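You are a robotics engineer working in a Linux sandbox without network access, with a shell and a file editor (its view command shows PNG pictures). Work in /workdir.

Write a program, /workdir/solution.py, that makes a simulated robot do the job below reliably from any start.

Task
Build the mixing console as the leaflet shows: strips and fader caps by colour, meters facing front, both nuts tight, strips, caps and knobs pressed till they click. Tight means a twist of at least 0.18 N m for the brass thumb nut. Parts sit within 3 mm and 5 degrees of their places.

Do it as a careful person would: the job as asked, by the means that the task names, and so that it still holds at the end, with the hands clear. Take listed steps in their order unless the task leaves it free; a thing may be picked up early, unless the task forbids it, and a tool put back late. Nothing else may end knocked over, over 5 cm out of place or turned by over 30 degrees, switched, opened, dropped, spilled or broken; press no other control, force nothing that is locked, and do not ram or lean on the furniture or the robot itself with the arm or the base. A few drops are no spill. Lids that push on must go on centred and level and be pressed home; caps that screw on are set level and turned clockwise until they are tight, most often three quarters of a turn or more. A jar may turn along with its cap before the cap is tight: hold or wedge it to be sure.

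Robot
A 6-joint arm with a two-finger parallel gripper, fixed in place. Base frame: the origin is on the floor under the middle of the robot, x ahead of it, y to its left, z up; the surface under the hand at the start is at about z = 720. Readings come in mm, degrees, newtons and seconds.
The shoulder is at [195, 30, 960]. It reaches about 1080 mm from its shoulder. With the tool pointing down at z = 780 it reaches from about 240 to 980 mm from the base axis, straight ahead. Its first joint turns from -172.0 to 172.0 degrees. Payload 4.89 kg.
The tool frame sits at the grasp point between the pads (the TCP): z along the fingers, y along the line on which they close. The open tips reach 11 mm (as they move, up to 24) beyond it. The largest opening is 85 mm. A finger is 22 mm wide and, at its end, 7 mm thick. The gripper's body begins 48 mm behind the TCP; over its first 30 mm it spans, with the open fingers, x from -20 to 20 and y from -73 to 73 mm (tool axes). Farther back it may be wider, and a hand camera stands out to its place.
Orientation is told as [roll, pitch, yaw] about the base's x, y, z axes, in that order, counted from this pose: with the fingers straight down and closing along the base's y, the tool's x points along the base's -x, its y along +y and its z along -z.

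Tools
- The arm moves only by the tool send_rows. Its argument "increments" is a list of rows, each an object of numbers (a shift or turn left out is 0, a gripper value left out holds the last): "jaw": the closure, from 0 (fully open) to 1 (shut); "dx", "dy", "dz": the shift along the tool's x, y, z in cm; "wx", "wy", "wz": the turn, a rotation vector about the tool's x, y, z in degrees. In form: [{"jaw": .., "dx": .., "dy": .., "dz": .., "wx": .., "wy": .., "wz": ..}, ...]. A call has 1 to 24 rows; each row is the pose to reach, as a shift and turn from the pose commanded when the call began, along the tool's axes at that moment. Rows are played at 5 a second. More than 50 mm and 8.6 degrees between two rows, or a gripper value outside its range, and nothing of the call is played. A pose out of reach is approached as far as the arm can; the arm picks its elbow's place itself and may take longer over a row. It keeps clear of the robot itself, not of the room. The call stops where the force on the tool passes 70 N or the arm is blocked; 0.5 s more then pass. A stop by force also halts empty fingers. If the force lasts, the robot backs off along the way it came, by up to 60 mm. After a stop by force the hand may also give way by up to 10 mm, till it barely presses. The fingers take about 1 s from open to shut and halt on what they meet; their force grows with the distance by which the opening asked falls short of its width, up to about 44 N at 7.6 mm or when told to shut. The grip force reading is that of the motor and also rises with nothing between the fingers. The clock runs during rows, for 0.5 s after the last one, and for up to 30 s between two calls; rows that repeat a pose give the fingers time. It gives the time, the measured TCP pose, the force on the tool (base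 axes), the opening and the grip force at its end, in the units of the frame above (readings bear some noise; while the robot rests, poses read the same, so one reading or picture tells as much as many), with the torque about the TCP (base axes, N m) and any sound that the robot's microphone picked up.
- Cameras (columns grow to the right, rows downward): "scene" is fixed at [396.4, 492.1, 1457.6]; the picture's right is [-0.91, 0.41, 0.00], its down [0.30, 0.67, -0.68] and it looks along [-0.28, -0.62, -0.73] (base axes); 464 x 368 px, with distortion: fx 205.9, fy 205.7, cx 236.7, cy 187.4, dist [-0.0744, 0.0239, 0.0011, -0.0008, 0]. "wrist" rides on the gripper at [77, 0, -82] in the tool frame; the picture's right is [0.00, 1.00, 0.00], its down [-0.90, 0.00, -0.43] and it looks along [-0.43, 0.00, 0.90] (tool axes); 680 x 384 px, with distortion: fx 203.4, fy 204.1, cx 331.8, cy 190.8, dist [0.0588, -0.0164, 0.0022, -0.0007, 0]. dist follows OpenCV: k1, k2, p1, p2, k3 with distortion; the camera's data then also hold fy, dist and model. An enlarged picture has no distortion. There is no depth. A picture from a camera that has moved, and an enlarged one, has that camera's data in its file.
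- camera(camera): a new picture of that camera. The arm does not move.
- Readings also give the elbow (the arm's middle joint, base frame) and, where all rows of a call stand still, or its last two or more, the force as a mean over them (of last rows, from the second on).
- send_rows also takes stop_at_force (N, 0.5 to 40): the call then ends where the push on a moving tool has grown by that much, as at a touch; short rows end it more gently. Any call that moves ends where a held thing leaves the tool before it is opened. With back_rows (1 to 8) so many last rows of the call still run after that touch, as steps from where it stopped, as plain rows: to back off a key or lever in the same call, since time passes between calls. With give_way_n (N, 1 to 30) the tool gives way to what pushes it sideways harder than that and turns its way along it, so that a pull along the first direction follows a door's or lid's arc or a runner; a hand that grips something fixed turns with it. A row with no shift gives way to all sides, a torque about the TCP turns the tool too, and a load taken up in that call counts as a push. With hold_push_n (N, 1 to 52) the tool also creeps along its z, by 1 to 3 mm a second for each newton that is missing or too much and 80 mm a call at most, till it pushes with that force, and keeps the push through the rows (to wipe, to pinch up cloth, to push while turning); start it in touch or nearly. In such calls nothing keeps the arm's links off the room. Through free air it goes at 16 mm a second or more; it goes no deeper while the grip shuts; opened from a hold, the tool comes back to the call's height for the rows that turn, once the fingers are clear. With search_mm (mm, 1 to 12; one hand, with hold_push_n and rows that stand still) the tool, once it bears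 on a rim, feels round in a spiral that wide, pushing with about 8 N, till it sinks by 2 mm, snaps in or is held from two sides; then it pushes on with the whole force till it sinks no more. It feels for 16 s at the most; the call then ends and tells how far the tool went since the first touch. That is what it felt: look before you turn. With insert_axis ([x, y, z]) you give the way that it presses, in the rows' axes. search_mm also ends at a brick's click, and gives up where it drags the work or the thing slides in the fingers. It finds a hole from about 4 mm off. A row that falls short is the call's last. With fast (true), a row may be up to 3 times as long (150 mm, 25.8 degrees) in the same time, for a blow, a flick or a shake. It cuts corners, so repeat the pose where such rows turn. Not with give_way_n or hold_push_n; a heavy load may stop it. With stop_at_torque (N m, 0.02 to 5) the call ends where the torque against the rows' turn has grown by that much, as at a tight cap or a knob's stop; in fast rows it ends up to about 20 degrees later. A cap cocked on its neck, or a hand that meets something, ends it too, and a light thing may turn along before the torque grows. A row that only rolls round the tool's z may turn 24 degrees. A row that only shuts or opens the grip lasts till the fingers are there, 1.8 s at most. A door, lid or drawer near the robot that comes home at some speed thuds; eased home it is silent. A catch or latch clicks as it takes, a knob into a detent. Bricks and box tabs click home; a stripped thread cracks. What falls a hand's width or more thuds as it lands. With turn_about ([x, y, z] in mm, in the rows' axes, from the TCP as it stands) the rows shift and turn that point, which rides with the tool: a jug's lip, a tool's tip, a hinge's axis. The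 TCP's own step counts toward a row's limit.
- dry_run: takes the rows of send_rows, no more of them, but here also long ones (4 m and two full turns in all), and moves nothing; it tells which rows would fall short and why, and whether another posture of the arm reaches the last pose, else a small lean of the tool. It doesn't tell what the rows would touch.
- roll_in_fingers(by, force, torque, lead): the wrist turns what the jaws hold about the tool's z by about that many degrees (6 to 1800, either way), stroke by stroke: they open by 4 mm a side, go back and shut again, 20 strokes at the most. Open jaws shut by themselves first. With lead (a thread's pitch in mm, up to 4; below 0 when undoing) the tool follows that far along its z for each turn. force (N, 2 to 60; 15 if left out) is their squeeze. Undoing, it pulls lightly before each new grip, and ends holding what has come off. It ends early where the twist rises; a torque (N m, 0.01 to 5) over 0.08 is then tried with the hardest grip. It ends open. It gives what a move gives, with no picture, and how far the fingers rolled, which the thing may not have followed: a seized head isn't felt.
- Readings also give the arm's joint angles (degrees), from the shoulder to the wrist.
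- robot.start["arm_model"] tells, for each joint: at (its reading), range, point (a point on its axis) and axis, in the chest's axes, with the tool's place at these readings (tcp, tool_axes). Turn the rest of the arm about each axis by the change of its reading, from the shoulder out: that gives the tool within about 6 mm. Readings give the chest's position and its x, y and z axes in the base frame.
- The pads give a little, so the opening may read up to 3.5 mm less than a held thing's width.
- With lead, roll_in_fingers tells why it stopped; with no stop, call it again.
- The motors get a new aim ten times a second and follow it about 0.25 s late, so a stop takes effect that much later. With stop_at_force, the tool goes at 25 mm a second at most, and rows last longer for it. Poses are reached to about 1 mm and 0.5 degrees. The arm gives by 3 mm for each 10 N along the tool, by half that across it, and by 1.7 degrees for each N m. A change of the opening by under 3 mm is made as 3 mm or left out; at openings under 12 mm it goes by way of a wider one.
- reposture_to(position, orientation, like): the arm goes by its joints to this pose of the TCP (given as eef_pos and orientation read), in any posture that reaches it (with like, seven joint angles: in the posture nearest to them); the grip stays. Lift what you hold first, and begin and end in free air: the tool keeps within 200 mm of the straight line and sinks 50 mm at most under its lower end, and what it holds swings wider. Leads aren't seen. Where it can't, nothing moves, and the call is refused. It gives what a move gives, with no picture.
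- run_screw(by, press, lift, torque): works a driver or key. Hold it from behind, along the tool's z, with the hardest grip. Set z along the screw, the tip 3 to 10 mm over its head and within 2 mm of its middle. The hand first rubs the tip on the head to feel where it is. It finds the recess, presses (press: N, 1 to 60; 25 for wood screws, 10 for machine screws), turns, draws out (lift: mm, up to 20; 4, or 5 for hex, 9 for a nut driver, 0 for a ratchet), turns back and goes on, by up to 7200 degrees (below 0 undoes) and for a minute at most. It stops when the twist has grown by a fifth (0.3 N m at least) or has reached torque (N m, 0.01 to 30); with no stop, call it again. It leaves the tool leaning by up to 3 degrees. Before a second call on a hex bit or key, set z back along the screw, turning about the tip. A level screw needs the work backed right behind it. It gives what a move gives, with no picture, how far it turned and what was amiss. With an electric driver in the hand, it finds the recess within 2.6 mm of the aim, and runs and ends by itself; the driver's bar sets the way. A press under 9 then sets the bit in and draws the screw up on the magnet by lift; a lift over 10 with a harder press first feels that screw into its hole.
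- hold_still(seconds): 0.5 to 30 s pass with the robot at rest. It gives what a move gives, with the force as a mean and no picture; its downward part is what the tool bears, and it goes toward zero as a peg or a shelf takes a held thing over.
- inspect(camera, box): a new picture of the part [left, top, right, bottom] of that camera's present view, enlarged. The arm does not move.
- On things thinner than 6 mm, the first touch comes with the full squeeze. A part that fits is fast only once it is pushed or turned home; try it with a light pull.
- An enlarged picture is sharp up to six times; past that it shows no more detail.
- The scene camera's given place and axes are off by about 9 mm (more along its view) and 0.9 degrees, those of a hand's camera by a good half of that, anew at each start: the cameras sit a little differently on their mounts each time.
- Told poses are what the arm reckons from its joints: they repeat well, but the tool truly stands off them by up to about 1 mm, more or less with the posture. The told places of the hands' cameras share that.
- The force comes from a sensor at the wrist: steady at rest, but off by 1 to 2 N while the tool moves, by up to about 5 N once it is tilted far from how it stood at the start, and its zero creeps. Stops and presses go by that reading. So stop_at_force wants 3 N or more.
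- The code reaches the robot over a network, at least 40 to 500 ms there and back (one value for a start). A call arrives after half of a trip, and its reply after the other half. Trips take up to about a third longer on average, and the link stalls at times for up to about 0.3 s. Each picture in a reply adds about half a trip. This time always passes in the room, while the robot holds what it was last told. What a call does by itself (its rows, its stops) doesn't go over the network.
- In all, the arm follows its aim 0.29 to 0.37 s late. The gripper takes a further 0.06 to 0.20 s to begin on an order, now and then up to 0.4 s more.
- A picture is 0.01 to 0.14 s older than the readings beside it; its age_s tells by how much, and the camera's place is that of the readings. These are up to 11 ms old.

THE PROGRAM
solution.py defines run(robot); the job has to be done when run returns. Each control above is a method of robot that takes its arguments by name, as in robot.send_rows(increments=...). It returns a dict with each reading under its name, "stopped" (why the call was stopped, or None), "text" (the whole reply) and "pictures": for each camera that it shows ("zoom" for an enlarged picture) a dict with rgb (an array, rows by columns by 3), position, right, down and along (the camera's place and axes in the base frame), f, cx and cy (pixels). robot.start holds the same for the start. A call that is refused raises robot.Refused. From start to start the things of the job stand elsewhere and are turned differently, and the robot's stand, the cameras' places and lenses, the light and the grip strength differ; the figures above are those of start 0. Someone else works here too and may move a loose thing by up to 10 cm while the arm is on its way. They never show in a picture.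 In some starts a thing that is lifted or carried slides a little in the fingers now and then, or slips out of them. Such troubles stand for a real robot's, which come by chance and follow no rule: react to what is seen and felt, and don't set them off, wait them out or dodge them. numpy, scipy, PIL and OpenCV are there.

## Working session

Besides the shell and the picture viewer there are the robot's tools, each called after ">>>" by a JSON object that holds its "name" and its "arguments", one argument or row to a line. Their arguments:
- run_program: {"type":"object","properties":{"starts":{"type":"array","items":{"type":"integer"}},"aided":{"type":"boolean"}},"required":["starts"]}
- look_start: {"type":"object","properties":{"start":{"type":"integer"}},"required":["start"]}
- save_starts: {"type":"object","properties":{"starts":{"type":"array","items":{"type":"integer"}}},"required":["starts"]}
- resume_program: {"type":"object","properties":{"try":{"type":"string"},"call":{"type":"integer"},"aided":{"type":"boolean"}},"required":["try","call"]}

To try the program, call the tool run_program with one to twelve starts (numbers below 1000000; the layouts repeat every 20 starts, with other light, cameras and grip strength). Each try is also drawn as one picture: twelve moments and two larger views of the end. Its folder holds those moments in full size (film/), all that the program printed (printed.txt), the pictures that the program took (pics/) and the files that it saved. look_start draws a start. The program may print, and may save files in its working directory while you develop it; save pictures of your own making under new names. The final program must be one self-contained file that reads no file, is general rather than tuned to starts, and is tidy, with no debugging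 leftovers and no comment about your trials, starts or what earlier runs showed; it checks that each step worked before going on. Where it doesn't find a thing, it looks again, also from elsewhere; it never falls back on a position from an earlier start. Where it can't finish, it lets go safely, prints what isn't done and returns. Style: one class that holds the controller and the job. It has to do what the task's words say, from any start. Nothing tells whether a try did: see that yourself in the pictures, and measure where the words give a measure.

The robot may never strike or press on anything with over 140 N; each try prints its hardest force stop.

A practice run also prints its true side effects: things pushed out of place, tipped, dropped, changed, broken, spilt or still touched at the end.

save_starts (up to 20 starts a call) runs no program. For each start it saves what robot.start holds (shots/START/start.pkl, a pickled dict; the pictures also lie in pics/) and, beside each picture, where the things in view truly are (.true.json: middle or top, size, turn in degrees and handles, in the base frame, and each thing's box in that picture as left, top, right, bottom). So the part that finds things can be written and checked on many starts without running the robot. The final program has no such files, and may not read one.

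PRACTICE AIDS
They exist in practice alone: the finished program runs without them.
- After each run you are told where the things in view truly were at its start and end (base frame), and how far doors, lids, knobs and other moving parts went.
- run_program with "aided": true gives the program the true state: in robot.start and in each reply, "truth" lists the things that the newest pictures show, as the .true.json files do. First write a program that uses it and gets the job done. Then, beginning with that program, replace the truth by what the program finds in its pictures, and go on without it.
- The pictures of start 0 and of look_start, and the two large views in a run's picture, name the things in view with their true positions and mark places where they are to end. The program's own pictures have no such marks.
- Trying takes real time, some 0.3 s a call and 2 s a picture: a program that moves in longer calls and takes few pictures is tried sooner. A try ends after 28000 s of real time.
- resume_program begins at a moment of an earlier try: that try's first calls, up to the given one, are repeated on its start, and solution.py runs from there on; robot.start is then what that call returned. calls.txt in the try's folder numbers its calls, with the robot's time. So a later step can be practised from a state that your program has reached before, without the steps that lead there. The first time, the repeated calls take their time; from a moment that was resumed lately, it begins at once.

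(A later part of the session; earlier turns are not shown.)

View /tmp/a.png

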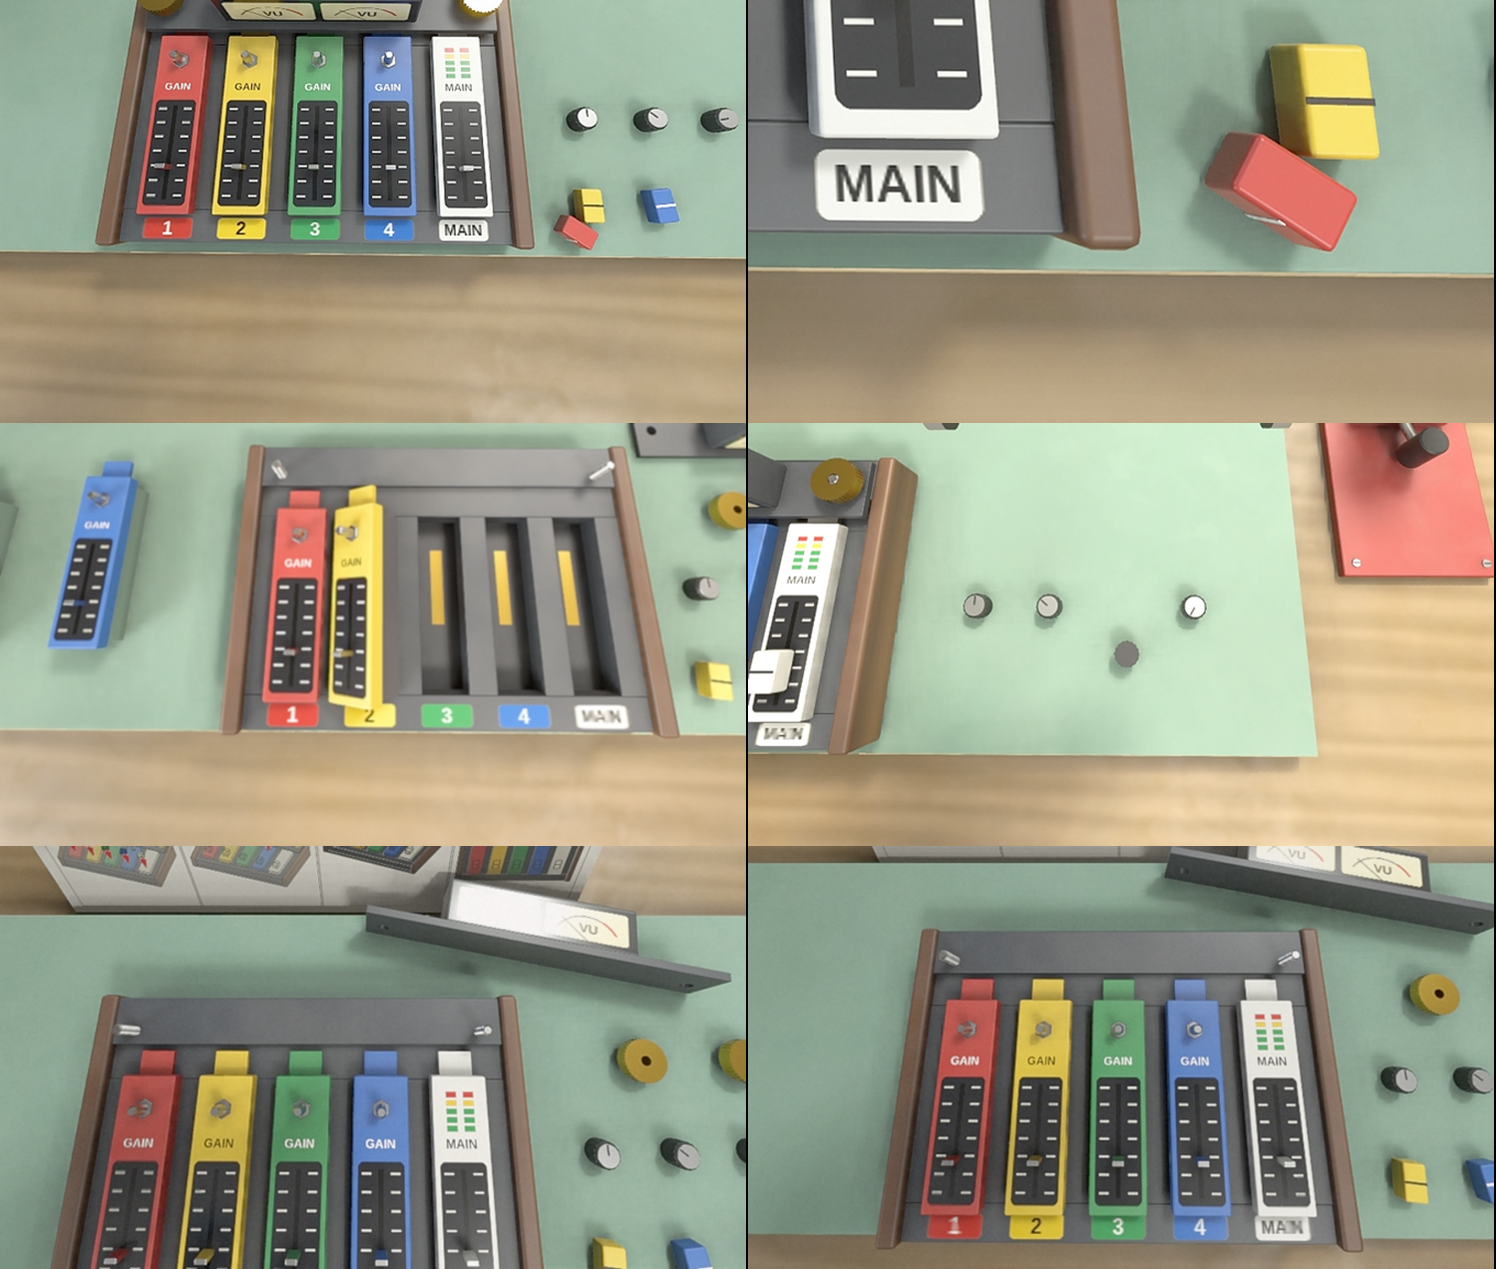

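```bash
cd /workdir; ls; ls dev runs; wc -l dev/*.py; cat dev/mk.sh
```

```text
__pycache__
dev
pics
runs
shots
solution.py
start0
dev:
E0.npy
adj.py
aid.py
ba.py
base.py
c0.npy
e1.py
e10.py
e2.py
e3.py
e4.py
e5.py
e6.py
e7.py
e8.py
e9.py
ed.py
m1.py
m2.py
m3.py
mk.sh
mont.py
off.py
p1_geo.py
p2_job.py
p3_dbg.py
t1.py
t2.py
t3.py
t4.py
t5.py
t6.py

runs:
002_start1
003_start0
004_start0
005_start0
006_start0
007_start0
008_start0
009_start0
010_start0
011_start0
012_start21
012_start22
012_start23
012_start24
012_start25
012_start26
013_start21
013_start22
013_start23
013_start24
014_start0
015_start0
016_start21
016_start22
016_start23
016_start24
016_start25
016_start26
017_start24
017_start25
017_start27
017_start28
017_start29
017_start30
017_start31
017_start32
017_start33
017_start34
017_start35
017_start36
   32 dev/adj.py
   29 dev/aid.py
   51 dev/ba.py
   59 dev/base.py
   11 dev/e1.py
   39 dev/e10.py
   34 dev/e2.py
   32 dev/e3.py
   31 dev/e4.py
   19 dev/e5.py
   21 dev/e6.py
   21 dev/e7.py
   15 dev/e8.py
   17 dev/e9.py
   16 dev/ed.py
   17 dev/m1.py
   24 dev/m2.py
   17 dev/m3.py
   14 dev/mont.py
   43 dev/off.py
  530 dev/p1_geo.py
  627 dev/p2_job.py
   91 dev/p3_dbg.py
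   21 dev/t1.py
   13 dev/t2.py
   18 dev/t3.py
   30 dev/t4.py
   23 dev/t5.py
   10 dev/t6.py
 1905 total
#!/bin/bash
cd /workdir; if [ "$1" = final ]; then cat dev/p1_geo.py dev/p2_job.py > solution.py; else cat dev/p1_geo.py dev/p2_job.py dev/p3_dbg.py > solution.py; fi
python3 -m py_compile solution.py && wc -l solution.py
```

```bash
cd /workdir; cat dev/p1_geo.py
```

```text
"""Builds the mixing console: strips, meter bridge, nuts, fader caps and knobs, in the leaflet's order.

Every thing is found by matching a model of its edges to pictures of the hand camera. A part is looked at just
before it is gripped, again in the fingers together with its place, and once more when it has been let go.
Lengths are in mm, angles in degrees. A thing's axes are x to its back, y to its left and z up, from its foot.
"""
from functools import lru_cache
from itertools import product
from types import SimpleNamespace as Record

import cv2
import numpy as np
from scipy import fft
from scipy.optimize import least_squares
from scipy.spatial.transform import Rotation

X, Y, Z = np.eye(3)
DOWN = np.diag([-1.0, 1.0, -1.0, 1.0])      # the tool's axes with the fingers straight down
TABLE = 720.0
BOARD = 28.0                                # thickness of the board that the kit lies on
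HUES = {'red': 2, 'yellow': 46, 'green': 130, 'blue': 218}
COLOURS = (*HUES, 'white')

# Places on the console frame.
DECK = 34.0
LABEL_X = -81.6
BAYS = [(-15.0, 92.0 - 46.0 * i, 14.4) for i in range(5)]
BRIDGE_SEAT = (66.6, 0.0, 38.2)
STUDS = [(69.6, 108.0, 43.4), (69.6, -108.0, 43.4)]
THREAD = 7.0                                # length of the thread that a nut runs down, at 1 mm a turn
# Places on a strip.
BLADE = (-30.0, 0.0, 32.6)
SHAFT = (40.0, 0.0, 32.6)


# ---------------------------------------------------------------- poses

def shift(x=0.0, y=0.0, z=0.0):
    pose = np.eye(4)
    pose[:3, 3] = x, y, z
    return pose


def turn(x=0.0, y=0.0, z=0.0):
    pose = np.eye(4)
    pose[:3, :3] = Rotation.from_rotvec([x, y, z], degrees=True).as_matrix()
    return pose


def step(six):
    """The pose made of a shift and a rotation vector."""
    return shift(*six[:3]) @ turn(*six[3:])


def six_of(pose):
    return np.r_[pose[:3, 3], Rotation.from_matrix(pose[:3, :3]).as_rotvec(degrees=True)]


def inv(pose):
    return np.linalg.inv(pose)


def put(pose, points):
    return np.asarray(points, float) @ pose[:3, :3].T + pose[:3, 3]


def unit(vectors):
    return vectors / np.maximum(np.linalg.norm(vectors, axis=-1, keepdims=True), 1e-9)


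def wrap(angle):
    return (angle + 180.0) % 360.0 - 180.0


def heading(pose):
    """The direction of the x axis seen from above."""
    return float(np.degrees(np.arctan2(-pose[0, 1] + pose[1, 0], pose[1, 1] + pose[0, 0])))


def lean(pose):
    """The angle between the z axis and straight up."""
    return float(np.degrees(np.arccos(np.clip(pose[2, 2], -1, 1))))


def apart(one, other):
    """The distance and the angle between two poses."""
    six = six_of(inv(one) @ other)
    return np.linalg.norm(six[:3]), np.linalg.norm(six[3:])


def at_height(pose, z):
    return shift(z=z - pose[2, 3]) @ pose


# ---------------------------------------------------------------- models
# A model has solids (convex, for hiding and for clearance), edge samples and colour samples. An edge sample is a
# point, its direction, the normals of its two faces, the way to its brighter side (if sure), whether it shows
# only as an outline, and a weight. A colour sample is a point and its face's normal.

def rectangle(x, y, long, wide):
    return np.array([x, y]) + np.array([[1, -1], [1, 1], [-1, 1], [-1, -1]]) * [long / 2, wide / 2]


def circle(x, y, diameter, sides=24):
    angles = np.arange(sides) * 2 * np.pi / sides
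    return np.array([x, y]) + np.c_[np.cos(angles), np.sin(angles)] * diameter / 2 * (1 + 3.3 / sides ** 2)


def edge(a, b, face, other, pitch, weight, bright=(0, 0, 0), outline=False, trim=0.0):
    length = np.linalg.norm(b - a)
    count = max(1, round((length - 2 * trim) / pitch))
    along = (b - a) / length
    places = trim + (np.arange(count) + 0.5) / count * (length - 2 * trim)
    return [np.r_[a + s * along, along, face, other, bright, outline, weight] for s in places]


def sides_of(outline, z):
    corners = np.c_[outline, np.full(len(outline), float(z))]
    for a, b in zip(corners, np.roll(corners, -1, 0)):
        yield a, b, unit(np.cross(b - a, Z))


def model(edges=(), solids=(), paint=()):
    return Record(edges=np.reshape(edges, (-1, 17)), solids=list(solids), paint=np.reshape(paint, (-1, 6)))


def prism(outline, low, high, pitch=3.0, weight=0.0, bevel=0.0, painted=False):
    """An upright solid; its edges count only if it has a weight."""
    sides = list(sides_of(outline, low))
    rise, inset, edges, paint = (high - low) * Z, 0.3 * bevel, [], []
    for i, (a, b, out) in enumerate(sides):
        before = sides[i - 1][2]
        for lift, face in ((0, -Z), (rise, Z)):
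            move = lift - inset * (out + face)
            edges += edge(a + move, b + move, out, face, pitch, weight, trim=bevel)
        foot = a - inset * (out + before)
        edges += edge(foot, foot + rise, out, before, pitch, weight, outline=len(sides) > 4, trim=bevel)
        paint += [np.r_[a + s * (b - a) + rise / 2, out] for s in (0.25, 0.5, 0.75)]
    planes = np.array([np.r_[out, -out @ a] for a, _, out in sides] + [np.r_[Z, -high], np.r_[-Z, low]])
    corners = np.array([a + lift for a, _, _ in sides for lift in (0, rise)])
    solid = Record(planes=planes + [0, 0, 0, inset + 0.45], corners=corners)
    return model(edges if weight else (), [solid], paint if painted else ())


def decal(outline, z, pitch=3.0, weight=1.0, bright=0, trim=0.0):
    """A mark on a level face: bright is 1 if it is lighter than its ground, -1 if darker and 0 if unsure."""
    return model([row for a, b, out in sides_of(outline, z) if np.linalg.norm(b - a) > 2 * trim
                  for row in edge(a, b, Z, Z, pitch, weight, -bright * out, trim=trim)])


def spots(xs, ys, z, face=Z):
    return model(paint=[np.r_[x, y, z, face] for x in xs for y in ys])


def solids_at(pose, shape):
    back = inv(pose)
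    return [Record(planes=solid.planes @ back, corners=put(pose, solid.corners)) for solid in shape.solids]


def placed(pose, shape):
    edges, paint = shape.edges.copy(), shape.paint.copy()
    for rows, end in ((edges, 15), (paint, 6)):
        rows[:, :3] = put(pose, rows[:, :3])
        for k in range(3, end, 3):
            rows[:, k:k + 3] = rows[:, k:k + 3] @ pose[:3, :3].T
    return model(edges, solids_at(pose, shape), paint)


def joined(*shapes):
    return model(np.vstack([s.edges for s in shapes]), [solid for s in shapes for solid in s.solids],
                 np.vstack([s.paint for s in shapes]))


def corners_of(shape, pose=np.eye(4)):
    return put(pose, np.vstack([solid.corners for solid in shape.solids]))


def frame_model():
    parts = [prism(rectangle(-80.3, 0, 19.4, 244), 0, DECK), prism(rectangle(65.3, 0, 49.4, 244), 0, DECK),
             prism(rectangle(75.8, 0, 28.4, 244), DECK, 38, 8, 0.15), prism(rectangle(0, 0, 180, 244), 0, 14)]
    for side in (1, -1):
        parts += [prism(rectangle(0, 128 * side, 184.2, 12.4), 0, 40.2, 8, 0.2, bevel=3),
                  prism(rectangle(-15, 114.3 * side, 111.3, 15.4), 0, DECK)]
    for x, y, _ in BAYS:
        parts += [decal(rectangle(LABEL_X, y, 12.4, 30.4), DECK + 0.4, 2.5, 1.0, bright=1, trim=2.5),
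                  decal(rectangle(-5, y, 50.2, 8.2), 14.7, 5, 0.7, bright=1, trim=1),
                  decal(rectangle(x, y, 111.3, 29.1), DECK, 8, 0.4, trim=3)]
    return joined(*parts, *(prism(rectangle(x, y - 23, 111.3, 16.9), 0, DECK) for x, y, _ in BAYS[:4]),
                  *(prism(circle(x, y, 5.6, 8), 38, 59) for x, y, _ in STUDS))


def strip_model(shaft):
    parts = [prism(rectangle(0, 0, 115.8, 32), 20.5, 31, 5, 0.5, bevel=0.8, painted=True),
             prism(rectangle(0, 0, 109, 27.2), 0, 21, 8, 0.1), prism(rectangle(65, 0, 14, 19.8), 20.5, 24, 4, 0.4),
             prism(rectangle(BLADE[0], 0, 2.5, 5.8), 31, 42), decal(rectangle(-20, 0, 66, 26), 31.2, 4, 1.0, trim=3),
             spots((15, 31, 54), (-12, 12), 31), spots((-55.5,), (-8, 0, 8), 31), spots((54,), (-4, 4), 31),
             spots((-40, -20, 0), (-14.3, 14.3), 31)]
    parts += [decal(rectangle(7 - 9 * k, y, 1.25, 5.45), 31.2, 2.5, 0.7, bright=1) for k in range(7) for y in (-8, 8)]
    return joined(*parts, *[prism(circle(SHAFT[0], 0, 6, 8), 31, 44)] * shaft)


def dial_model():
    """The two meter dials on the housing's front."""
    flat = joined(*(joined(decal(rectangle(23.5, y, 24.6, 57), 0, 5, 0.6, bright=1, trim=3),
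                           spots((14, 33), (y - 24, y + 24), 0)) for y in (-30.8, 30.8)))
    return placed(shift(-14.2) @ turn(y=-90), flat)


def bridge_model():
    holes = [decal(circle(3, y, 8, 12), 5.2, 3, 1.0) for _, y, _ in STUDS]
    return joined(prism(rectangle(0, 0, 38, 242.3), 0, 5.2, 6, 1.0), *holes, dial_model(),
                  prism(rectangle(1, 0, 30, 132), 5, 41.3, 6, 0.6, bevel=1.5))


def nut_model():
    return joined(prism(circle(0, 0, 28.2), 5, 14, 3, 0.6, painted=True), prism(circle(0, 0, 15), 0, 5, 3, 0.1),
                  decal(circle(0, 0, 6.3, 16), 14, 3, 1.0), spots((-7, 7), (-7, 7), 14),
                  spots((-8, 8), (-8, 8), 5, -Z))


def cap_model():
    return joined(prism(rectangle(0, 0, 22.3, 14.3), 0, 13, 2, 0.6, bevel=1.2, painted=True),
                  decal(rectangle(0, 0, 1.6, 13.4), 13.3, 1.5, 1.0, trim=1), spots((-8, -4, 4, 8), (-4, 0, 4), 13))


def knob_model():
    return joined(prism(circle(0, 0, 16.3), 0, 13, 3, 0.4, painted=True), prism(circle(0, 0, 14), 13, 14.8),
                  decal(circle(0, 0, 13.6), 14.9, 3, 1.0, bright=1))


def tip_depth(gap):
    """How far the fingertips reach beyond the TCP."""
    return 24.0 - 57.0 * (1 - np.sqrt(1 - ((gap / 2 - 5) / 57) ** 2))


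@lru_cache
def finger_model(gap):
    """Pads, their backs, the links above them and the gripper's body, in the tool's axes."""
    tip, parts = tip_depth(gap), []
    for side in (1, -1):
        parts += [prism(rectangle(0, side * (gap / 2 + 3.5), 22, 7), tip - 38, tip),
                  prism(rectangle(0, side * (gap / 2 + 11), 18, 8), tip - 38, tip - 6),
                  prism(rectangle(0, side * (gap / 2 + 15), 28, 24), -48, tip - 32)]
    return joined(*parts, prism(rectangle(0, 0, 40, 146), -78, -48))


# ---------------------------------------------------------------- clearance

def footprint(corners):
    """The outline seen from above, with its heights."""
    outline = cv2.convexHull(corners[:, :2].astype(np.float32))[:, 0].astype(float)
    middle = outline.mean(0)
    normals = unit((np.roll(outline, -1, 0) - outline)[:, ::-1] * [1, -1])
    return Record(outline=outline, normals=normals, reach=(outline * normals).sum(1), middle=middle,
                  radius=np.linalg.norm(outline - middle, axis=1).max(),
                  low=corners[:, 2].min(), high=corners[:, 2].max())


def gap_between(one, other, enough):
    if np.linalg.norm(one.middle - other.middle) > one.radius + other.radius + enough:
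        return enough
    return min(enough, max(((b.outline @ a.normals.T).min(0) - a.reach).max() for a, b in ((one, other), (other, one))))


def clearance(solids, obstacles, enough=4.0):
    """The least room, up to enough, that solids have when they come straight down among the footprints."""
    prints = [footprint(solid.corners) for solid in solids]
    return min((gap_between(one, other, enough) for one in prints for other in obstacles if other.high > one.low),
               default=enough)


# ---------------------------------------------------------------- pictures

def camera_pose(picture):
    u, _, v = np.linalg.svd(np.array([picture['right'], picture['down'], picture['along']], float).T)
    pose = shift(*picture['position'])
    pose[:3, :3] = u @ v
    return pose


def view_of(picture, mount_error):
    rgb = np.asarray(picture['rgb'], np.float32)
    told = camera_pose(picture)
    return Record(rgb=rgb, tone=np.sqrt(rgb + 8), told=told, pose=told @ mount_error, blurred={},
                  f=np.array([picture['f'], picture.get('fy', picture['f'])]), dist=picture.get('dist'),
                  centre=np.array([picture['cx'], picture['cy']]), size=np.array(rgb.shape[1::-1]))


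def project(view, points, pose=None):
    """The pixels of points, and the size of a pixel there."""
    pose = view.pose if pose is None else pose
    local = (points - pose[:3, 3]) @ pose[:3, :3]
    depth = np.maximum(local[..., 2], 1.0)
    flat = local[..., :2] / depth[..., None]
    if view.dist is not None:
        k1, k2, p1, p2 = view.dist[:4]
        x, y = flat[..., 0], flat[..., 1]
        r2 = np.minimum(x * x + y * y, 3.5)
        radial = 1 + k1 * r2 + k2 * r2 * r2
        flat = np.stack([x * radial + 2 * p1 * x * y + p2 * (r2 + 2 * x * x),
                         y * radial + 2 * p2 * x * y + p1 * (r2 + 2 * y * y)], -1)
    return flat * view.f + view.centre, depth / view.f[0]


def in_picture(view, pixels, margin=3):
    return ((pixels > margin) & (pixels < view.size - 1 - margin)).all(-1)


def sample(image, pixels):
    pixels = np.asarray(pixels, np.float32)
    return cv2.remap(image, pixels[..., 0], pixels[..., 1], cv2.INTER_LINEAR, borderMode=cv2.BORDER_REPLICATE)


def blurred(view, blur):
    blur = round(float(np.clip(blur, 0.7, 3.0)) * 3) / 3
    if blur not in view.blurred:
        view.blurred[blur] = cv2.GaussianBlur(view.tone, (0, 0), blur)
    return view.blurred[blur], blur


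def hidden(eye, points, solids):
    """Which of the points lie behind one of the solids."""
    covered = np.zeros(len(points), bool)
    rays = points - eye
    for solid in solids:
        start = solid.planes[:, :3] @ eye + solid.planes[:, 3]
        slope = rays @ solid.planes[:, :3].T
        slope[np.abs(slope) < 1e-9] = 1e-9
        crossing = -start / slope
        enter = np.where(slope < 0, crossing, 0).max(1)
        leave = np.where(slope > 0, crossing, 1).min(1)
        covered |= enter < leave
    return covered


def facing(eye, shape):
    """The edge samples of a model that show from a point."""
    edges = shape.edges
    sight = unit(eye - edges[:, :3])
    one, two = (edges[:, 6:9] * sight).sum(1), (edges[:, 9:12] * sight).sum(1)
    keep = np.where(edges[:, 15] > 0, (one > 0) != (two > 0), np.maximum(one, two) > 0.12)
    edges = edges[keep & (np.abs((edges[:, 3:6] * sight).sum(1)) < 0.97)]
    return edges[~hidden(eye, edges[:, :3], shape.solids)]


def showing(view, shape, pose, screens=()):
    """The edge samples of a model that the view can show, in the model's axes."""
    edges = facing(put(inv(pose), view.pose[:3, 3]), shape)
    edges = edges[in_picture(view, project(view, put(pose, edges[:, :3]))[0])]
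    return edges[~hidden(view.pose[:3, 3], put(pose, edges[:, :3]), screens)]


def share_shown(view, shape, pose, screens=()):
    whole = facing(put(inv(pose), view.pose[:3, 3]), shape)
    return showing(view, shape, pose, screens)[:, 16].sum() / whole[:, 16].sum()


def paint_of(view, shape, pose, screens=()):
    """The colours that the view shows at a model's colour samples."""
    eye, paint = view.pose[:3, 3], placed(pose, shape)
    points = paint.paint[:, :3]
    pixels = project(view, points)[0]
    keep = ((paint.paint[:, 3:] * unit(eye - points)).sum(1) > 0.35) & in_picture(view, pixels)
    keep &= ~hidden(eye, points, [*paint.solids, *screens])
    return sample(view.rgb, pixels[keep][None])[0] if keep.any() else np.zeros((0, 3), np.float32)


def colour_of(samples, white):
    """The name of the colour that samples show, given how white looks. Glare may wash out most of them."""
    if len(samples) < 3:
        return None
    hue, saturation, value = cv2.cvtColor((samples / white).astype(np.float32)[None], cv2.COLOR_RGB2HSV)[0].T
    if np.percentile(value, 70) < 0.2:
        return None
    tinted = saturation > 0.38
    if tinted.mean() < 0.15:
        tinted = saturation > 0.16
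        if tinted.mean() < 0.6:
            return 'white'
    votes = {name: np.mean(np.abs(wrap(hue[tinted] - wanted)) < 24) for name, wanted in HUES.items()}
    name = max(votes, key=votes.get)
    return name if votes[name] > 0.6 else None


def match(view, edges, pose, reach):
    """For each edge sample, the picture's nearest strong edge within reach, across its direction."""
    points = put(pose, edges[:, :3])
    pixels, grain = project(view, points)
    along = unit(project(view, put(pose, edges[:, :3] + 0.2 * edges[:, 3:6]))[0] - pixels)
    across = along[:, ::-1] * [1, -1]
    bright = ((project(view, put(pose, edges[:, :3] + 0.2 * edges[:, 12:15]))[0] - pixels) * across).sum(1)
    span = max(reach / np.median(grain), 2.0)
    image, blur = blurred(view, span / 7)
    offsets = np.linspace(-span, span, 21)
    line = pixels[:, None] + offsets[:, None] * across[:, None]
    change = sum(sample(image, line + side * along[:, None] + blur * across[:, None])
                 - sample(image, line + side * along[:, None] - blur * across[:, None])
                 for side in (-1.2 * blur, 0, 1.2 * blur)) / 3
    strength = np.linalg.norm(change, axis=2)
    wrong_way = np.sign(bright)[:, None] * (change.max(2) + change.min(2)) < 0
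    peaks = np.zeros(strength.shape, bool)
    peaks[:, 1:-1] = (strength[:, 1:-1] >= strength[:, :-2]) & (strength[:, 1:-1] > strength[:, 2:])
    worth = np.where(peaks & ~wrong_way, strength / (strength + 1.5), 0) * np.exp(-(offsets / span) ** 2)
    best, rows = np.clip(worth.argmax(1), 1, 19), np.arange(len(edges))
    before, here, after = (strength[rows, best + k] for k in (-1, 0, 1))
    fine = np.clip((after - before) / np.maximum(4 * here - 2 * before - 2 * after, 1e-6), -0.5, 0.5)
    offset = offsets[best] + fine * span / 10
    sure = np.where(worth[rows, best] > 0, np.clip((here - 0.25) / 0.6, 0, 1), 0)
    return Record(view=view, points=edges[:, :3], across=across, grain=grain, sure=sure, weight=edges[:, 16],
                  target=pixels + offset[:, None] * across, miss=offset * grain)


def misses(found, pose, camera=None):
    pixels = project(found.view, put(pose, found.points), camera)[0]
    return ((pixels - found.target) * found.across).sum(1) * found.grain


def agreement(found):
    """The share of a model's edges that the picture bears out."""
    slack = np.maximum(0.4, 0.7 * found.grain)
    return float((found.weight * found.sure * np.exp(-(found.miss / slack) ** 4)).sum() / found.weight.sum())


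def softened(errors, founds, scale):
    """Residuals in which far misses count little, and all samples of a view as some twenty free ones."""
    weight = np.concatenate([f.weight * f.sure for f in founds])
    weight = weight * 20 * len(founds) / max(weight.sum(), 1e-6)
    return np.sign(errors) * np.sqrt(weight * np.log1p((errors / scale) ** 2)) * scale / 0.15


def fit(views, shape, pose, freedom, screens=(), reaches=(2.5, 1.5, 1.0, 0.7), pivot=None):
    """Draws a model onto the edges of the views. freedom tells how far it may shift and turn about the pivot."""
    pivot = shift(*pose[:3, 3]) if pivot is None else pivot
    freedom, local = np.array(freedom, float), inv(pivot) @ pose
    free = np.flatnonzero(freedom)

    def pose_at(values):
        six = np.zeros(6)
        six[free] = values * freedom[free]
        return pivot @ step(six) @ local

    def residuals(values):
        trial = pose_at(values)
        return np.r_[softened(np.concatenate([misses(found, trial) for found in founds]), founds, reach / 4), values]

    best = np.zeros(len(free))
    for reach in (*reaches, None):
        pose = pose_at(best)
        seen = [(view, showing(view, shape, pose, screens)) for view in views]
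        founds = [match(view, edges, pose, reach or 0.8) for view, edges in seen if len(edges) >= 8]
        if not founds:
            return pose, 0.0
        if reach is None:
            return pose, float(np.mean([agreement(found) for found in founds]))
        best = least_squares(residuals, best, max_nfev=6).x


def edge_field(view, centre, half, height, grain):
    """The picture's edges on a level plane, as complex numbers that hold twice their direction."""
    ticks = np.arange(-half, half, grain)
    points = np.stack(np.broadcast_arrays(centre[0] + ticks[:, None], centre[1] + ticks[None], height), -1)
    pixels, fineness = project(view, points)
    flat = sample(blurred(view, 0.5 * grain / np.median(fineness))[0], pixels)
    field = ((cv2.Sobel(flat, cv2.CV_32F, 0, 1) + 1j * cv2.Sobel(flat, cv2.CV_32F, 1, 0)) ** 2).sum(2) / 64
    size = np.sqrt(np.abs(field))
    field *= in_picture(view, pixels) / (size + 1e-3) / (size + 0.3)
    return cv2.GaussianBlur(field.real, (0, 0), 0.8) + 1j * cv2.GaussianBlur(field.imag, (0, 0), 0.8)


def likely_poses(view, shape, floor, centre, half, period, count):
    """Level poses on a floor where the picture holds the outlines that the model shows from above."""
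    edges = facing(3000 * Z, shape)
    edges = edges[np.abs(edges[:, 5]) < 0.3]
    radius = np.linalg.norm(edges[:, :2], axis=1).max()
    grain = max(1.0, radius / 60)
    level = np.round(edges[:, 2] / 7)
    layers = [edges[level == k] for k in np.unique(level) if edges[level == k, 16].sum() > 0.15 * edges[:, 16].sum()]
    size = fft.next_fast_len(int(2 * (half + radius) / grain))
    half = (size - 0.5) * grain / 2
    spectra = [fft.fft2(edge_field(view, centre, half, floor + layer[:, 2].mean(), grain).astype(np.complex64))
               for layer in layers]
    best, best_yaw = np.full((size, size), -1.0), np.zeros((size, size))
    for yaw in np.arange(0, max(period, 1), np.degrees(2.2 * grain / radius)):
        spin, total = np.exp(1j * np.radians(yaw)), 0
        for layer, spectrum in zip(layers, spectra):
            places = (layer[:, 0] + 1j * layer[:, 1]) * spin / grain
            stencil = np.zeros((size, size), np.complex64)
            np.add.at(stencil, (np.round(places.real).astype(int), np.round(places.imag).astype(int)),
                      -layer[:, 16] * ((layer[:, 3] + 1j * layer[:, 4]) * spin) ** 2)
            total = total + spectrum * np.conj(fft.fft2(stencil))
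        score = fft.ifft2(total).real / sum(layer[:, 16].sum() for layer in layers)
        best_yaw[score > best] = yaw
        best = np.maximum(best, score)
    poses = []
    while len(poses) < count and best.max() > 0.22:
        i, j = np.unravel_index(best.argmax(), best.shape)
        poses.append(shift(centre[0] - half + i * grain, centre[1] - half + j * grain, floor) @ turn(z=best_yaw[i, j]))
        cv2.circle(best, (int(j), int(i)), int(7 / grain), -1, -1)
    return poses


def pointer_of(view, pose):
    """The heading of the dark line on a knob's top."""
    angles = np.radians(np.arange(0, 360, 3))
    rays = np.c_[np.cos(angles), np.sin(angles), 0 * angles]
    points = pose[:3, 3] + 14.9 * Z + np.linspace(2.0, 5.2, 6)[:, None, None] * rays
    shade = sample(view.tone, project(view, points)[0]).sum((0, 2))
    contrast = np.roll(shade, 12) + np.roll(shade, -12) - np.roll(shade, 1) - np.roll(shade, -1)
    rough = shift(*pose[:3, 3]) @ turn(z=np.degrees(angles[contrast.argmax()]))
    line = decal(rectangle(3.2, 0, 6.4, 1.3), 14.9, 0.5, bright=-1, trim=0.8)
    return heading(fit([view], line, rough, (0, 0.5, 0, 0, 0, 10), reaches=(1.0, 0.7))[0])


def calibrate(views, shape, poses):
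    """The camera's error on its mount and the pose of a level model, from its poses in views from several sides."""
    values, spread = np.zeros(10), np.array([6, 6, 6, 0.7, 0.7, 0.7, 50, 50, 50, 20])
    anchors = [match(view, showing(view, shape, pose), pose, 0.8) for view, pose in zip(views, poses)]
    start = shift(*poses[0][:3, 3]) @ turn(z=heading(poses[0]))

    def errors_at(values):
        pose = start @ shift(*values[6:9]) @ turn(z=values[9])
        return pose, [misses(found, pose, found.view.told @ step(values[:6])) for found in anchors]

    def residuals(values):
        return np.r_[softened(np.concatenate(errors_at(values)[1]), anchors, scale), values / spread]

    for scale in (5.0, 1.0, 0.3):
        values = least_squares(residuals, values).x
    pose, errors = errors_at(values)
    return step(values[:6]), pose, max(np.median(np.abs(error)) for error in errors)
```

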